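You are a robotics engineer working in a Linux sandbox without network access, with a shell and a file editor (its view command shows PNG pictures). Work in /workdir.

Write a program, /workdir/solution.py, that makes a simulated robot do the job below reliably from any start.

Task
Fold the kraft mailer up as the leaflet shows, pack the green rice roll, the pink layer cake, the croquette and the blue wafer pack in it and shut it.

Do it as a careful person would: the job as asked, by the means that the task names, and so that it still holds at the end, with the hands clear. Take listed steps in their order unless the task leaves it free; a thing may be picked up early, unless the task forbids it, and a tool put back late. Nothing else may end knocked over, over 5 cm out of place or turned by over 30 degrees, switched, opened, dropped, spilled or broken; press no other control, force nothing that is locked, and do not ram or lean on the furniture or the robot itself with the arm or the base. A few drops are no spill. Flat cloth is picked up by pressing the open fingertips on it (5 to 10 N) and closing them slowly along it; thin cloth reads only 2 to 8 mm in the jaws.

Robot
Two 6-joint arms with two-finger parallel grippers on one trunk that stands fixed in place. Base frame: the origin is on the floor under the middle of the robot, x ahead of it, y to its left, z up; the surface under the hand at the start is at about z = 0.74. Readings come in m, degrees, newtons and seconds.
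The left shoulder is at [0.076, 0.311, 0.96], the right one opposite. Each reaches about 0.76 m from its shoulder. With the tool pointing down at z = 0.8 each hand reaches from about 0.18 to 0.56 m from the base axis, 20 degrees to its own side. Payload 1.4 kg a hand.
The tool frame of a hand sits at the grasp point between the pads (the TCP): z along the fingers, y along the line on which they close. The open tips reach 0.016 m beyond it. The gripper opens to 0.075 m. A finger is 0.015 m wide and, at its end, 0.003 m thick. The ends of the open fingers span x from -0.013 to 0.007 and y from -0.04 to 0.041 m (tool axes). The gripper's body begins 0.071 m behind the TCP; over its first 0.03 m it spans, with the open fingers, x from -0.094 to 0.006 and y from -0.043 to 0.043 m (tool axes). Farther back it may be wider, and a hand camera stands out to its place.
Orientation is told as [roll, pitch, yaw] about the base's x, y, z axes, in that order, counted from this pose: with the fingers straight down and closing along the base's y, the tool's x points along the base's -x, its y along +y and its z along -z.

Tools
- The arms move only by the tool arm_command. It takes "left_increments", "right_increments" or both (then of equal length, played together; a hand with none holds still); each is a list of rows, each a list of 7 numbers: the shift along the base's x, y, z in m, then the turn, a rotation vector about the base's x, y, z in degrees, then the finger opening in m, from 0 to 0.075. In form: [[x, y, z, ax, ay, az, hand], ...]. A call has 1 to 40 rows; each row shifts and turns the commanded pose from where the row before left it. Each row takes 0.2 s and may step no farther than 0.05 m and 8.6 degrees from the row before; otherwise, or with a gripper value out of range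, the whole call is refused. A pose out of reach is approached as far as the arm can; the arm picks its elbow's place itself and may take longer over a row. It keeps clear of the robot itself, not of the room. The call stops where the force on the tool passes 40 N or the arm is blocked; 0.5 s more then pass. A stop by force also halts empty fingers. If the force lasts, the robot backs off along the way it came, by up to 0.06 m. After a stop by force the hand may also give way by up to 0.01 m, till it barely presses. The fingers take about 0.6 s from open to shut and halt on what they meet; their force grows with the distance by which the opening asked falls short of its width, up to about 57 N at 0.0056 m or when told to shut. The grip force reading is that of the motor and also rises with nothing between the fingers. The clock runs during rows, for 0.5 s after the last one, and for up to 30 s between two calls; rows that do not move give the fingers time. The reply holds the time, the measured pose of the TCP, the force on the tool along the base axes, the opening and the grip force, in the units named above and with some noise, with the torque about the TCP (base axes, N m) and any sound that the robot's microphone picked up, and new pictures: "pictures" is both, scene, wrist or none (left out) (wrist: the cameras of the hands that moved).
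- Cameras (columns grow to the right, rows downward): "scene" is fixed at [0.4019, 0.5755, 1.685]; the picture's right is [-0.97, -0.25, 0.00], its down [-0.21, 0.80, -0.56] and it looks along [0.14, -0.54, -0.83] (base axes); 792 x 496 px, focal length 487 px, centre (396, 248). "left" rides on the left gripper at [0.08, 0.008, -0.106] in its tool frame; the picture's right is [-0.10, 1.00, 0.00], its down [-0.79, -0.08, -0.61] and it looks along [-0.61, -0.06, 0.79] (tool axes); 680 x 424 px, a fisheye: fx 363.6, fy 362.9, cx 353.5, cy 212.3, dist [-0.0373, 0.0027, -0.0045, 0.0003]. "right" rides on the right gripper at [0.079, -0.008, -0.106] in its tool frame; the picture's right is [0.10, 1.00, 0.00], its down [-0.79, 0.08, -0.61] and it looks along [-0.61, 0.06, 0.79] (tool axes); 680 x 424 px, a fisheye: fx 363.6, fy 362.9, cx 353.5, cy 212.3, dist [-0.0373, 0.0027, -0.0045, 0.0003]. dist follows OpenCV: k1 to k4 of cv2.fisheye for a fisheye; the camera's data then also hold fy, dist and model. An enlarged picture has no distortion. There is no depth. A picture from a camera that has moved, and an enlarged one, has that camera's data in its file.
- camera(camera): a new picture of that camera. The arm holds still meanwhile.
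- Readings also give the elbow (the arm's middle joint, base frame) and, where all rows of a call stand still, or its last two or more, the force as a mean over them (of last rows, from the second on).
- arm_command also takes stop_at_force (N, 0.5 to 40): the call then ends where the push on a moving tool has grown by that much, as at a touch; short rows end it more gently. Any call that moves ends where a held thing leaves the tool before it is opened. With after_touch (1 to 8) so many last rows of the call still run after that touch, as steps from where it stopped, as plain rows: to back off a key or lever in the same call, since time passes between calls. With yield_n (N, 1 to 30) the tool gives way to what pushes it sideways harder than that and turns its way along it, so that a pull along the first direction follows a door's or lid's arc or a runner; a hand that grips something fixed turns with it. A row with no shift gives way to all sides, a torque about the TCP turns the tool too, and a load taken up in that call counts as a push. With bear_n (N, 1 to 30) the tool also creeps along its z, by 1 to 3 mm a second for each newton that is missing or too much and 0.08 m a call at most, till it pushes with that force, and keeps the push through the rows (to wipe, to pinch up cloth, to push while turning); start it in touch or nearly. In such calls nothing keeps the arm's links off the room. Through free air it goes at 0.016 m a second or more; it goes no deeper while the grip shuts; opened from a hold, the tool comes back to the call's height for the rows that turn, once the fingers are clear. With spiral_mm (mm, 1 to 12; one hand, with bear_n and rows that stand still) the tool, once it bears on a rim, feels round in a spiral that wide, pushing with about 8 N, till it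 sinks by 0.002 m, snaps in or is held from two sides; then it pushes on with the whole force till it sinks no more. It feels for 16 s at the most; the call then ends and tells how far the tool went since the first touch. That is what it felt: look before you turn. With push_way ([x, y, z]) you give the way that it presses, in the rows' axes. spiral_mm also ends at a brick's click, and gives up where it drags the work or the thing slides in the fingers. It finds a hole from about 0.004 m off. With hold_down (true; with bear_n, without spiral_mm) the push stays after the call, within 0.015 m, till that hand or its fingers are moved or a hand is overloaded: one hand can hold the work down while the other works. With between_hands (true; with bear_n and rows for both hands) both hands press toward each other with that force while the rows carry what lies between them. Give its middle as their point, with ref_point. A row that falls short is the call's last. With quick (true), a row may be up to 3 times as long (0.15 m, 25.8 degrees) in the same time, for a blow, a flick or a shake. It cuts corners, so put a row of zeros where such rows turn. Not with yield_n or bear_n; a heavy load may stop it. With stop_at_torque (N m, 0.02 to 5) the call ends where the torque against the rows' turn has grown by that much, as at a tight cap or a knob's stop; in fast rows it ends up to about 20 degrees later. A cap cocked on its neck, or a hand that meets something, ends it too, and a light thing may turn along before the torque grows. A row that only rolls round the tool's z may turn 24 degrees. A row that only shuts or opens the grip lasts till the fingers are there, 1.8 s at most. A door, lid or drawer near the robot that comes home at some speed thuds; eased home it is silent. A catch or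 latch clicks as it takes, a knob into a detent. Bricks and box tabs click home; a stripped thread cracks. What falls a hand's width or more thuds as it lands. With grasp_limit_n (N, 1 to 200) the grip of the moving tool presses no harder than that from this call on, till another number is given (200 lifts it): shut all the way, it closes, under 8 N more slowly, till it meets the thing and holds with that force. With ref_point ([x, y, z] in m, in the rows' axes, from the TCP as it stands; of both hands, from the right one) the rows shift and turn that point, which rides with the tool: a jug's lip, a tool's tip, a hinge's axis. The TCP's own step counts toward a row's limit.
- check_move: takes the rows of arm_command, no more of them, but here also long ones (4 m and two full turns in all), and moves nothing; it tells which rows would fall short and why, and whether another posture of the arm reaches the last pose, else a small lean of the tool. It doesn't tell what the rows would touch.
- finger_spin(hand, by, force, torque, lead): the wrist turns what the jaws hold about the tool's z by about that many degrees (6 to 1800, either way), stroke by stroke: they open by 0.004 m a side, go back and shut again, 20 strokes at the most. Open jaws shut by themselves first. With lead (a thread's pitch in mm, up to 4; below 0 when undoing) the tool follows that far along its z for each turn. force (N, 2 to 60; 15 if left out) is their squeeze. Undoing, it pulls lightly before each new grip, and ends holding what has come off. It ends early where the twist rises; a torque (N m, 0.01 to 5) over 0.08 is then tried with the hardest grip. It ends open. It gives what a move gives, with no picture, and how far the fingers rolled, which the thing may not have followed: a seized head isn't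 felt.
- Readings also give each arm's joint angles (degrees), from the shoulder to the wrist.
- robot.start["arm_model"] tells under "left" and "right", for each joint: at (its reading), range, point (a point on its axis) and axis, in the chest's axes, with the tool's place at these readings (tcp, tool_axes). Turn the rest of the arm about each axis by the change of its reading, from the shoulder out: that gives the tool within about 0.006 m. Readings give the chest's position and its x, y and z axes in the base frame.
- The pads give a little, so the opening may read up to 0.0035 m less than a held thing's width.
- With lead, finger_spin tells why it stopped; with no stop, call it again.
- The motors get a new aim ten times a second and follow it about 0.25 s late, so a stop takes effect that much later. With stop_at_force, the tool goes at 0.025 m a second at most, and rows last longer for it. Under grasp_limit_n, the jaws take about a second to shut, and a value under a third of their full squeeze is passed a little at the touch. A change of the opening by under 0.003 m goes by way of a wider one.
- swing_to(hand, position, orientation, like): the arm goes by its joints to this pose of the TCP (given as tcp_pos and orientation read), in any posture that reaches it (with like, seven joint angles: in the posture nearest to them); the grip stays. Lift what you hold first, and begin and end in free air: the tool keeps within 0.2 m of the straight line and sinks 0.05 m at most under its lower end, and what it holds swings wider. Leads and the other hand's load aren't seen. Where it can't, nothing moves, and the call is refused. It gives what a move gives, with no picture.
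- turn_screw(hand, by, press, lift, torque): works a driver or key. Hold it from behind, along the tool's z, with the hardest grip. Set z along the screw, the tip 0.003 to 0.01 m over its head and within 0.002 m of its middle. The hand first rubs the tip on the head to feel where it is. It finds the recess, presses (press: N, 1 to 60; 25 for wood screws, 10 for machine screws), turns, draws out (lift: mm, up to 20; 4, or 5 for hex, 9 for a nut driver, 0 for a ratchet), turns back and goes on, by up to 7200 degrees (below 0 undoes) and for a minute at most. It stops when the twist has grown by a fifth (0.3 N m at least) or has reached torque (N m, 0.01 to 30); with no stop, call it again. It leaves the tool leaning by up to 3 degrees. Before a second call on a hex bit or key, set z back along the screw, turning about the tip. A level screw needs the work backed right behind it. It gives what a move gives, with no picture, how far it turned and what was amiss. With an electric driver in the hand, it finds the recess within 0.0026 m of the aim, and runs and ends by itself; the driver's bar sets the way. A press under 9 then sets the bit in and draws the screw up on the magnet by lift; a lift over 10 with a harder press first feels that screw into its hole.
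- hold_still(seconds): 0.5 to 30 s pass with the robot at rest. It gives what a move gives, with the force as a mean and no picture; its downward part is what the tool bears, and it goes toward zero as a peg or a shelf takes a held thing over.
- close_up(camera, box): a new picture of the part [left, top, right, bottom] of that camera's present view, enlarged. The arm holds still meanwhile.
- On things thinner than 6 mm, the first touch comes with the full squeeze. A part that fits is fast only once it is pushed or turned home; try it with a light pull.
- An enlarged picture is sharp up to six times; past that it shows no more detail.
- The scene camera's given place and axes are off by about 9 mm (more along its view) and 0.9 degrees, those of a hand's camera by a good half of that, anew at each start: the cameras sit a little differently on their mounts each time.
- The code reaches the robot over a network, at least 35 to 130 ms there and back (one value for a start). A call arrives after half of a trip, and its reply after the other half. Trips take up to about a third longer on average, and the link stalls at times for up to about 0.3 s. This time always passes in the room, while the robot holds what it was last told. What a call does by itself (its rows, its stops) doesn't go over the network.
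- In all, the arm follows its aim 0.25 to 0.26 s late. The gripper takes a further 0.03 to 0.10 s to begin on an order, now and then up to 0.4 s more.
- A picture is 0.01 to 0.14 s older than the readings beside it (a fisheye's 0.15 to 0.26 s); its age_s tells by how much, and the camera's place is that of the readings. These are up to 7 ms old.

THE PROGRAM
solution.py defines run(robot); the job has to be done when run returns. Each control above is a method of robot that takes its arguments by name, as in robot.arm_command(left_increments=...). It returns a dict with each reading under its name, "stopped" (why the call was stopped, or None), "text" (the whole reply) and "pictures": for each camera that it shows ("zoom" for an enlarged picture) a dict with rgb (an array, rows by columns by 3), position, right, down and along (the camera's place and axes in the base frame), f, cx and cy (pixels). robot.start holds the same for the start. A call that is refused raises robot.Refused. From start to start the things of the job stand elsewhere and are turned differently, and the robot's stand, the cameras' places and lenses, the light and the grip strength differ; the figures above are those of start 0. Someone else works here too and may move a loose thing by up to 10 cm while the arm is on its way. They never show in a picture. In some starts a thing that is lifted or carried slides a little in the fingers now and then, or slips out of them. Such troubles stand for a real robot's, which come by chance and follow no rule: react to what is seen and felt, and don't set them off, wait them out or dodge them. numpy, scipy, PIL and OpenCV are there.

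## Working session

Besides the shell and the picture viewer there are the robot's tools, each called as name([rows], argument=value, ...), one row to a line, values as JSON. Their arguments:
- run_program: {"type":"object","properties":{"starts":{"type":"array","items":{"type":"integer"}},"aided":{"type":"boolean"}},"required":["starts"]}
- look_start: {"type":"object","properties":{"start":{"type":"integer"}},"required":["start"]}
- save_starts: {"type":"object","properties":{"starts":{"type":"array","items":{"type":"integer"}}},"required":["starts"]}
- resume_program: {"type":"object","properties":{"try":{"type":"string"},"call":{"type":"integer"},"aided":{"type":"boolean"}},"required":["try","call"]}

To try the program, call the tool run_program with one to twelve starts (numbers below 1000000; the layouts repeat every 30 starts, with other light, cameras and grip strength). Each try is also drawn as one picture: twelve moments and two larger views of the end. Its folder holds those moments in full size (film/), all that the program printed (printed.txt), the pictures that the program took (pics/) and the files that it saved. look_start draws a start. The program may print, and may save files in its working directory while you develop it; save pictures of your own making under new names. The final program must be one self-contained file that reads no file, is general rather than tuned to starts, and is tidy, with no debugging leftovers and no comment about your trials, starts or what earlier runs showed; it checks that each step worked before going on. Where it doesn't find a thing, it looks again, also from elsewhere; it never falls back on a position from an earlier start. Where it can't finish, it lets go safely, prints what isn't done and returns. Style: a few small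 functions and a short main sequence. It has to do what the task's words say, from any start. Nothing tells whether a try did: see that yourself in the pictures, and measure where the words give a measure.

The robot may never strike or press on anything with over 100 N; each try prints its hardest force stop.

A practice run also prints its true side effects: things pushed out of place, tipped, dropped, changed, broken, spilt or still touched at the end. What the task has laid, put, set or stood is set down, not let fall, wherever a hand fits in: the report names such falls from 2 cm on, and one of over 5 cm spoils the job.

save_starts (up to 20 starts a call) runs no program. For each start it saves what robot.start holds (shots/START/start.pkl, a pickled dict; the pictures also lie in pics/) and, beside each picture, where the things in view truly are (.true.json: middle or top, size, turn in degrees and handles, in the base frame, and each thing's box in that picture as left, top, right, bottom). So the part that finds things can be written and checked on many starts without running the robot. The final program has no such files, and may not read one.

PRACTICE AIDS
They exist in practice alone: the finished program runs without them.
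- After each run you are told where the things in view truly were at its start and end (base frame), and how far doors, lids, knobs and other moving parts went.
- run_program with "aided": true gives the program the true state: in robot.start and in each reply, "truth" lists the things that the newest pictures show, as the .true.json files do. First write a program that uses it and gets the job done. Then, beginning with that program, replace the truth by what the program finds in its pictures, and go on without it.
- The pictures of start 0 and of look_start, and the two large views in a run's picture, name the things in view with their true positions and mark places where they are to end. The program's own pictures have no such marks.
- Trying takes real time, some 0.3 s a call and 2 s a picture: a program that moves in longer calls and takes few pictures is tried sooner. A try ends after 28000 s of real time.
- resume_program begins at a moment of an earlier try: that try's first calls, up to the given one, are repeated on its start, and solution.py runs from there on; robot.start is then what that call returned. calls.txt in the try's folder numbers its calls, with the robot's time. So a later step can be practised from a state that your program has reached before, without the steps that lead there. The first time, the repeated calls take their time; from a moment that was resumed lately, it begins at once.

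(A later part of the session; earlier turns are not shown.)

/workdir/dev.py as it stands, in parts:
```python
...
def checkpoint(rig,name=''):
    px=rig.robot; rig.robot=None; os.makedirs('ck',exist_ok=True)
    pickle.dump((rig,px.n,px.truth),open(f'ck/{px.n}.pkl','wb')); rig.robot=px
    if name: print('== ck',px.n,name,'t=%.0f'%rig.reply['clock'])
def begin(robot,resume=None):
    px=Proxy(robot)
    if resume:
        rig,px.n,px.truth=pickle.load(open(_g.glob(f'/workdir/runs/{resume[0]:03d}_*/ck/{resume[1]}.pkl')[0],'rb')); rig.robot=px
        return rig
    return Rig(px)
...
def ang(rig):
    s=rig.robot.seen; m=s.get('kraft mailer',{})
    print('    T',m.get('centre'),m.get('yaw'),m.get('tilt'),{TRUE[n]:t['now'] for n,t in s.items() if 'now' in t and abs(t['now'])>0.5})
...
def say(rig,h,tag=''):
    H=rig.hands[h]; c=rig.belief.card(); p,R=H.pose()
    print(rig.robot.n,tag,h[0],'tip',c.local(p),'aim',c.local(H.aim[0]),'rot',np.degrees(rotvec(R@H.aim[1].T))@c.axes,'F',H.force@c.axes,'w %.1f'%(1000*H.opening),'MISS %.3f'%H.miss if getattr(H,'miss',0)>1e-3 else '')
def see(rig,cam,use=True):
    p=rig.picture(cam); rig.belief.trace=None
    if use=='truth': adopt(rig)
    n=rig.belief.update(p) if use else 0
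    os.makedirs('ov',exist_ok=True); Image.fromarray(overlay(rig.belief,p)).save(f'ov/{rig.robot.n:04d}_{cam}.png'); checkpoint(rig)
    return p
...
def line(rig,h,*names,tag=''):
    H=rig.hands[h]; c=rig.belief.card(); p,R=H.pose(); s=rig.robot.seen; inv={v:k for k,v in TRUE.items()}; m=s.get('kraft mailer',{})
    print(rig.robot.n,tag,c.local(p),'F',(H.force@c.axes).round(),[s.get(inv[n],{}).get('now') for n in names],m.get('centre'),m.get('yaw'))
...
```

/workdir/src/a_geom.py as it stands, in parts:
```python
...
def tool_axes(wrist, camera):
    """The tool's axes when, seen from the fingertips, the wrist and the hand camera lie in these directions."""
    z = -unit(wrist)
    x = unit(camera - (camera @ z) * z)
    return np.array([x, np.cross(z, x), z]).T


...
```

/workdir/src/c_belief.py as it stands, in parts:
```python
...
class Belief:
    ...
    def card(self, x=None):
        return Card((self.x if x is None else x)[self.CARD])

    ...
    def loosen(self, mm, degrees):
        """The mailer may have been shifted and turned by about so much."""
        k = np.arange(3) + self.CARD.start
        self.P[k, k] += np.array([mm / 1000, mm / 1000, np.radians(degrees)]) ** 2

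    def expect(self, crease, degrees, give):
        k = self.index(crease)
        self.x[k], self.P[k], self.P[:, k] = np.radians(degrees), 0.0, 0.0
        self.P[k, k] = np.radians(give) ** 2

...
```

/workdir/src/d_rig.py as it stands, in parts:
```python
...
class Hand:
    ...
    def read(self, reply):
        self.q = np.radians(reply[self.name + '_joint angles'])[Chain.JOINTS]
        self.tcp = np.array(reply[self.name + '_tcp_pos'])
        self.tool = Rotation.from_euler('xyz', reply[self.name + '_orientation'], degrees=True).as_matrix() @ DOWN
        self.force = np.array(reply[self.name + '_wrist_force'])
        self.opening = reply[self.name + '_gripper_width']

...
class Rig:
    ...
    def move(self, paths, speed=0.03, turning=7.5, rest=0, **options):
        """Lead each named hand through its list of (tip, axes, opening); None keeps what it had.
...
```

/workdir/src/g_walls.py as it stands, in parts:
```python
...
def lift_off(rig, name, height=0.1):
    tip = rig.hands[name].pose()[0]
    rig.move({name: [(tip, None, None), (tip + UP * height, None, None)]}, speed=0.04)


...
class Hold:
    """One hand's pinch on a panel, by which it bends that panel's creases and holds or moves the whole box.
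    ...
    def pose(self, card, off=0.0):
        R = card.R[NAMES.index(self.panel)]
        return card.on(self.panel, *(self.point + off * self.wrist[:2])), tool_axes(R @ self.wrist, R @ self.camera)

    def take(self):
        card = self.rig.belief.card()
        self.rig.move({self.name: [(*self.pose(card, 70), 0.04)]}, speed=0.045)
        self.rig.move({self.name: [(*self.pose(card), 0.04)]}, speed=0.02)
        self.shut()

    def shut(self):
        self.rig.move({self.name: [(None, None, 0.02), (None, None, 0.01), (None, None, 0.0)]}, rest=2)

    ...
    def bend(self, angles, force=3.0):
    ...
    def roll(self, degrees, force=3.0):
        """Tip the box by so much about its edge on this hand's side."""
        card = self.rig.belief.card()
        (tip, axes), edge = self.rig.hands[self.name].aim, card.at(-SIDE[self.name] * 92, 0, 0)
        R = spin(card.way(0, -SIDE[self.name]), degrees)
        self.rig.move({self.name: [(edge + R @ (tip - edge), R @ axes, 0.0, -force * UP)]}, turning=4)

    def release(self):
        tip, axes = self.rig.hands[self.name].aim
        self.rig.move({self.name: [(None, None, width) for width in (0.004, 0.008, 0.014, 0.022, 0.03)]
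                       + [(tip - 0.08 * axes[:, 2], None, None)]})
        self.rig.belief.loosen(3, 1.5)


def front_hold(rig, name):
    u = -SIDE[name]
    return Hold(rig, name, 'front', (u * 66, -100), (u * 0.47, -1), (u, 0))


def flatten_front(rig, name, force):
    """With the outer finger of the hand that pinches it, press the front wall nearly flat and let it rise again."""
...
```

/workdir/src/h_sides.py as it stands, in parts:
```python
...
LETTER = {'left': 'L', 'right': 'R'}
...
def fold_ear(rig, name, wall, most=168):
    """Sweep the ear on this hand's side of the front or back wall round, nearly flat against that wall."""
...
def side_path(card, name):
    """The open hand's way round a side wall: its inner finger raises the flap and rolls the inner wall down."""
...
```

resume_program(try="044_start15", call=81, aided=true)

```text
start 15: the program ran to its end; ended at 194 s after 31 calls; force stops 0; side effects: order box front is still touched; picture: runs/049_start15/film.png
truly, at the start (base frame, m): kraft mailer middle [0.432, 0.083, 0.741], turned -72.0 degrees; green rice roll middle [0.443, 0.393, 0.754], turned -84.0 degrees; kraft mailer inside top [0.436, 0.085, 0.742], turned -72.0 degrees; pink layer cake middle [0.523, 0.396, 0.754], turned -93.0 degrees; croquette middle [0.41, -0.343, 0.754], turned 159.0 degrees; blue wafer pack middle [0.385, -0.419, 0.753], turned 168.0 degrees; kraft mailer left outer wall middle [0.394, 0.2, 0.741], turned to -0.0 degrees (shut 90.0, open 0.0); kraft mailer left front ear middle [0.313, 0.166, 0.741], turned to -0.0 degrees (shut 90.0, open 0.0); kraft mailer left wall top middle [0.384, 0.232, 0.741], turned to 0.0 degrees (shut 90.0, open 0.0); kraft mailer left inner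 wall middle [0.374, 0.263, 0.741], turned to 0.0 degrees (shut 90.0, open 0.0); kraft mailer right front ear middle [0.384, -0.053, 0.741], turned to -0.0 degrees (shut 90.0, open 0.0); kraft mailer front wall middle [0.348, 0.056, 0.741], turned to 0.0 degrees (shut 90.0, open 0.0); kraft mailer left back ear middle [0.48, 0.22, 0.741], turned to 0.0 degrees (shut 90.0, open 0.0); kraft mailer back wall middle [0.517, 0.111, 0.741], turned to -0.0 degrees (shut 90.0, open 0.0); kraft mailer right wall top middle [0.48, -0.065, 0.741], turned to 0.0 degrees (shut 90.0, open 0.0); kraft mailer right inner wall middle [0.49, -0.096, 0.741], turned to 0.0 degrees (shut 90.0, open 0.0)
truly, at the end (base frame, m): kraft mailer middle [0.434, 0.003, 0.741], turned -88.0 degrees; green rice roll middle [0.443, 0.393, 0.754], turned -84.0 degrees; kraft mailer inside top [0.438, 0.003, 0.742], turned -88.0 degrees; pink layer cake middle [0.523, 0.396, 0.754], turned -93.0 degrees; croquette middle [0.41, -0.343, 0.754], turned 159.0 degrees; blue wafer pack middle [0.385, -0.419, 0.753], turned 168.0 degrees; kraft mailer left front ear middle [0.359, 0.112, 0.771], turned to -32.2 degrees (shut 90.0, open 0.0); kraft mailer front wall middle [0.376, 0.001, 0.772], turned to 90.7 degrees (shut 90.0, open 0.0); kraft mailer left outer wall middle [0.43, 0.126, 0.741], turned to 0.5 degrees (shut 90.0, open 0.0); kraft mailer right inner wall middle [0.44, -0.186, 0.741], turned to 0.0 degrees (shut 90.0, open 0.0); kraft mailer right wall top middle [0.439, -0.153, 0.741], turned to -0.0 degrees (shut 90.0, open 0.0); kraft mailer right outer wall middle [0.438, -0.12, 0.741], turned to 0.2 degrees (shut 90.0, open 0.0); kraft mailer right front ear middle [0.405, -0.087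, 0.77], turned to 89.9 degrees (shut 90.0, open 0.0); kraft mailer left wall top middle [0.429, 0.159, 0.742], turned to -0.1 degrees (shut 90.0, open 0.0); kraft mailer right back ear middle [0.483, -0.085, 0.778], turned to 88.6 degrees (shut 90.0, open 0.0); kraft mailer right lid wing middle [0.543, -0.1, 0.852], turned to 0.8 degrees (shut 90.0, open 0.0)
truly, parts that move: kraft mailer left outer wall turns from 90 (shut) to 0 (open) degrees: -0 at the start, -0.1 to 0.5 on the way, 0.5 at the end; kraft mailer left front ear turns from 90 (shut) to 0 (open) degrees: -0 at the start, -41.8 to -0 on the way, -32.2 at the end; kraft mailer left wall top turns from 90 (shut) to 0 (open) degrees: 0 at the start, -0.1 to 0 on the way, -0.1 at the end; kraft mailer left inner wall turns from 90 (shut) to 0 (open) degrees: 0 at the start, -0.1 to 0 on the way, -0.1 at the end; kraft mailer right front ear turns from 90 (shut) to 0 (open) degrees: -0 at the start, -41.8 to 171.3 on the way, 89.9 at the end; kraft mailer front wall turns from 90 (shut) to 0 (open) degrees: 0 at the start, 0 to 155.7 on the way, 90.7 at the end; kraft mailer left back ear turns from 90 (shut) to 0 (open) degrees: 0 at the start, -6.5 to 0 on the way, -6.3 at the end; kraft mailer back wall turns from 90 (shut) to 0 (open) degrees: -0 at the start, -0 to 78.5 on the way, 66.6 at the end
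    T [0.432, -0.001, 0.741] -89.0 0 {'front': 89.4, 'back ear L': -6.4, 'back': 71.4}
    E [426.2   0.7] -89.4 {'front': 90, 'back': 72, 'back ear L': -8, 'back ear R': -6}
93  [-71.5  -5.3  25.5] F [-4. -9. 20.] [155.7, -41.8, -41.8] [0.434, -0.001, 0.741] -89.0
    T [0.434, -0.001, 0.741] -89.0 0 {'front ear L': -33.1, 'back ear R': -6.1, 'front': 82.8, 'back': 71.5, 'front ear R': -33.1}
    E [424.3   1.1] -89.9 {'front': 82, 'back': 72, 'front ear L': -31, 'back ear L': -8, 'front ear R': -33, 'back ear R': -6}
    T [0.434, -0.001, 0.741] -89.0 0 {'front ear L': -32.2, 'front': 89.8, 'back ear L': -6.3, 'back': 71.4, 'front ear R': -33.3}
    E [423.7   2.9] -89.6 {'front': 90, 'back': 72, 'front ear L': -31, 'back ear L': -8, 'front ear R': -33, 'back ear R': -6}
104  [51.5 57.5 20.4] F [ 4. -6.  3.] [171.7, 66.7] [0.435, 0.004, 0.741] -87.0
    T [0.435, 0.004, 0.741] -87.0 0 {'front ear L': -32.2, 'front': 90.8, 'back ear R': 88.6, 'wing R': 0.8, 'front ear R': -33.3}
    E [424.2   4. ] -87.8 {'front': 91, 'back': 67, 'front ear L': -31, 'back ear L': -7, 'front ear R': -33, 'back ear R': 84}
109  [ 50.6 -48.4  24.8] F [-2.  5. -1.] [171.2, 90.7] [0.434, 0.003, 0.741] -88.0
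    T [0.434, 0.003, 0.741] -88.0 0 {'front ear L': -32.2, 'front': 90.7, 'front ear R': 89.9, 'back ear R': 88.6, 'wing R': 0.8}
    E [425.7   6. ] -88.2 {'front': 91, 'back': 67, 'front ear L': -31, 'back ear L': -7, 'front ear R': 85, 'back ear R': 83}
```

```bash
cd /workdir; cat >> dev.py <<'EOF'
def est(rig): c=rig.belief.card(); print('    E',c.origin[:2]*1000,round(c.yaw,1),{k:round(v) for k,v in c.angle.items() if abs(v)>2})
def park(rig,name): rig.move({name:[(np.array([0.36,SIDE[name]*0.25,0.95]),tool_axes(UP,SIDE[name]*LEFT),0.075)]},speed=0.045)
EOF
cat > solution.py <<'EOF'
import sys
sys.path.insert(0,'/workdir')
from dev import *
def run(robot):
    rig=begin(robot,(49,112)); b=rig.belief
    front_hold(rig,'left').release(); b.expect('front',84,5); park(rig,'left'); see(rig,'left'); see(rig,'right'); ang(rig); est(rig)
    h=front_hold(rig,'right'); h.take(); h.bend({'front':90}); see(rig,'left'); ang(rig); est(rig)
    for w in ('back','front'):
        fold_ear(rig,'left',w); b.expect('back',66,8); b.loosen(2,1); see(rig,'left'); ang(rig); est(rig)
    e=Hold(rig,'left','back ear L',(-127,88),(-1.07,1),(-1,-1))
    rig.move({'left':[(*e.pose(b.card(),70),0.04)]},speed=0.045); see(rig,'left'); ang(rig); est(rig)
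    e.take(); see(rig,'left',False); ang(rig); say(rig,'left')
    e.bend({'back':90,'back ear L':90},force=8); see(rig,'left',False); ang(rig); say(rig,'left')
    h.release(); b.expect('front',84,5); park(rig,'right'); see(rig,'right'); ang(rig); est(rig)
    see(rig,'scene',False)
EOF
```

```text
(no output)
```

resume_program(try="049_start15", call=112, aided=true)

```text
start 15: the program ran to its end; ended at 238 s after 31 calls; force stops 0; side effects: order box left back ear is still touched; picture: runs/050_start15/film.png
truly, at the start (base frame, m): kraft mailer middle [0.432, 0.083, 0.741], turned -72.0 degrees; green rice roll middle [0.443, 0.393, 0.754], turned -84.0 degrees; kraft mailer inside top [0.436, 0.085, 0.742], turned -72.0 degrees; pink layer cake middle [0.523, 0.396, 0.754], turned -93.0 degrees; croquette middle [0.41, -0.343, 0.754], turned 159.0 degrees; blue wafer pack middle [0.385, -0.419, 0.753], turned 168.0 degrees; kraft mailer left outer wall middle [0.394, 0.2, 0.741], turned to -0.0 degrees (shut 90.0, open 0.0); kraft mailer left front ear middle [0.313, 0.166, 0.741], turned to -0.0 degrees (shut 90.0, open 0.0); kraft mailer left wall top middle [0.384, 0.232, 0.741], turned to 0.0 degrees (shut 90.0, open 0.0); kraft mailer left inner wall middle [0.374, 0.263, 0.741], turned to 0.0 degrees (shut 90.0, open 0.0); kraft mailer right front ear middle [0.384, -0.053, 0.741], turned to -0.0 degrees (shut 90.0, open 0.0); kraft mailer front wall middle [0.348, 0.056, 0.741], turned to 0.0 degrees (shut 90.0, open 0.0); kraft mailer left back ear middle [0.48, 0.22, 0.741], turned to 0.0 degrees (shut 90.0, open 0.0); kraft mailer back wall middle [0.517, 0.111, 0.741], turned to -0.0 degrees (shut 90.0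, open 0.0); kraft mailer right wall top middle [0.48, -0.065, 0.741], turned to 0.0 degrees (shut 90.0, open 0.0); kraft mailer right inner wall middle [0.49, -0.096, 0.741], turned to 0.0 degrees (shut 90.0, open 0.0)
truly, at the end (base frame, m): kraft mailer middle [0.437, -0.003, 0.741], turned -88.0 degrees; green rice roll middle [0.443, 0.393, 0.754], turned -84.0 degrees; kraft mailer inside top [0.441, -0.003, 0.742], turned -88.0 degrees; pink layer cake middle [0.523, 0.396, 0.754], turned -93.0 degrees; croquette middle [0.41, -0.343, 0.754], turned 159.0 degrees; blue wafer pack middle [0.385, -0.419, 0.753], turned 168.0 degrees; kraft mailer left back ear middle [0.467, 0.087, 0.77], turned to 89.1 degrees (shut 90.0, open 0.0); kraft mailer left front ear middle [0.399, 0.085, 0.773], turned to 89.0 degrees (shut 90.0, open 0.0); kraft mailer left outer wall middle [0.434, 0.119, 0.741], turned to 0.5 degrees (shut 90.0, open 0.0); kraft mailer left wall top middle [0.433, 0.153, 0.741], turned to -0.1 degrees (shut 90.0, open 0.0); kraft mailer left lid wing middle [0.492, 0.105, 0.861], turned to 0.4 degrees (shut 90.0, open 0.0); kraft mailer back wall middle [0.495, -0.002, 0.772], turned to 90.1 degrees (shut 90.0, open 0.0); kraft mailer left inner wall middle [0.432, 0.186, 0.741], turned to -0.1 degrees (shut 90.0, open 0.0); kraft mailer front wall middle [0.375, -0.005, 0.772], turned to 82.7 degrees (shut 90.0, open 0.0); kraft mailer lid middle [0.495, -0.002, 0.86], turned to -0.2 degrees (shut 90.0, open 0.0); kraft mailer right back ear middle [0.472, -0.093, 0.771], turned to 88.3 degrees (shut 90.0, open 0.0)
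truly, parts that move: kraft mailer left outer wall turns from 90 (shut) to 0 (open) degrees: -0 at the start, -0 to 0.8 on the way, 0.5 at the end; kraft mailer left front ear turns from 90 (shut) to 0 (open) degrees: -0 at the start, -43 to 172 on the way, 89 at the end; kraft mailer left wall top turns from 90 (shut) to 0 (open) degrees: 0 at the start, -0.1 to 0 on the way, -0.1 at the end; kraft mailer left inner wall turns from 90 (shut) to 0 (open) degrees: 0 at the start, -0.1 to 0 on the way, -0.1 at the end; kraft mailer right front ear turns from 90 (shut) to 0 (open) degrees: -0 at the start, -43 to 172 on the way, 90.6 at the end; kraft mailer front wall turns from 90 (shut) to 0 (open) degrees: 0 at the start, 0 to 155.8 on the way, 82.7 at the end; kraft mailer left back ear turns from 90 (shut) to 0 (open) degrees: 0 at the start, -6.5 to 170.3 on the way, 89.1 at the end; kraft mailer back wall turns from 90 (shut) to 0 (open) degrees: -0 at the start, -0 to 90.1 on the way, 90.1 at the end
    T [0.436, 0.003, 0.741] -88.0 0 {'front ear R': 90.7, 'back ear R': 88.4, 'wing R': 0.8, 'front': 82.5, 'back': 66.6}
    E [429.8   7.9] -88.9 {'front': 84, 'back': 67, 'front ear L': -31, 'back ear L': -7, 'front ear R': 83, 'back ear R': 91}
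    T [0.435, 0.003, 0.742] -88.0 0 {'front ear R': 90.7, 'front': 89.8, 'outer R': 0.6, 'back ear R': 88.4, 'back': 66.5, 'wing R': 0.8, 'front ear L': -31.3}
    E [430.2   5.1] -88.8 {'front': 91, 'back': 67, 'front ear L': -31, 'back ear L': -7, 'front ear R': 83, 'back ear R': 92}
124  [-52.4  61.   21.4] F [-2. -4.  1.] [170.2, 55.8] [0.436, -0.004, 0.741] -90.0
    T [0.436, -0.004, 0.741] -90.0 0 {'front ear R': 90.6, 'front': 91.0, 'back ear R': 88.4, 'back ear L': 87.8}
    E [430.    2.6] -89.8 {'front': 91, 'back': 57, 'front ear L': -31, 'back ear L': 85, 'front ear R': 84, 'back ear R': 91}
129  [-49.  -50.2  26.1] F [ 0.  6. -2.] [172.0, 91.1] [0.435, -0.004, 0.741] -89.0
    T [0.435, -0.004, 0.741] -89.0 0 {'front ear R': 90.6, 'front': 91.1, 'back ear R': 88.4, 'front ear L': 89.6, 'back ear L': 87.8}
    E [430.9   1.5] -89.4 {'front': 91, 'back': 57, 'front ear L': 84, 'back ear L': 85, 'front ear R': 84, 'back ear R': 91}
    T [0.435, -0.004, 0.741] -89.0 0 {'front ear R': 90.6, 'front': 91.1, 'back ear L': 87.8, 'back ear R': 88.4, 'front ear L': 89.6}
    E [431.2   1. ] -89.4 {'front': 92, 'back': 56, 'front ear L': 84, 'back ear L': 84, 'front ear R': 83, 'back ear R': 89}
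    T [0.436, -0.003, 0.741] -89.0 0 {'back ear L': 84.0, 'front ear R': 90.6, 'front': 90.9, 'front ear L': 89.6, 'back': 55.8, 'back ear R': 88.3}
137  l tip [-92.1  42.6  43.9] aim [-93.2  43.4  46.5] rot [-0.3 -0.5 -0.4] F [-0.1 -0.5  1. ] w 1.2 
    T [0.436, -0.003, 0.741] -89.0 0 {'back ear L': 89.8, 'front ear R': 90.6, 'front ear L': 89.6, 'front': 90.8, 'back ear R': 88.3, 'back': 90.0}
139  l tip [-90.7  17.3  27.8] aim [-89.4  20.4  30.8] rot [-0.2 -0.3 -0.3] F [-1.6 -4.  10.5] w 1.2 
    T [0.437, -0.003, 0.741] -88.0 0 {'back ear L': 89.1, 'front ear L': 89.0, 'back': 90.1, 'front': 82.7, 'back ear R': 88.3}
    E [430.7  -0.8] -88.8 {'front': 84, 'back': 91, 'front ear L': 84, 'back ear L': 90, 'front ear R': 83, 'back ear R': 89}
```

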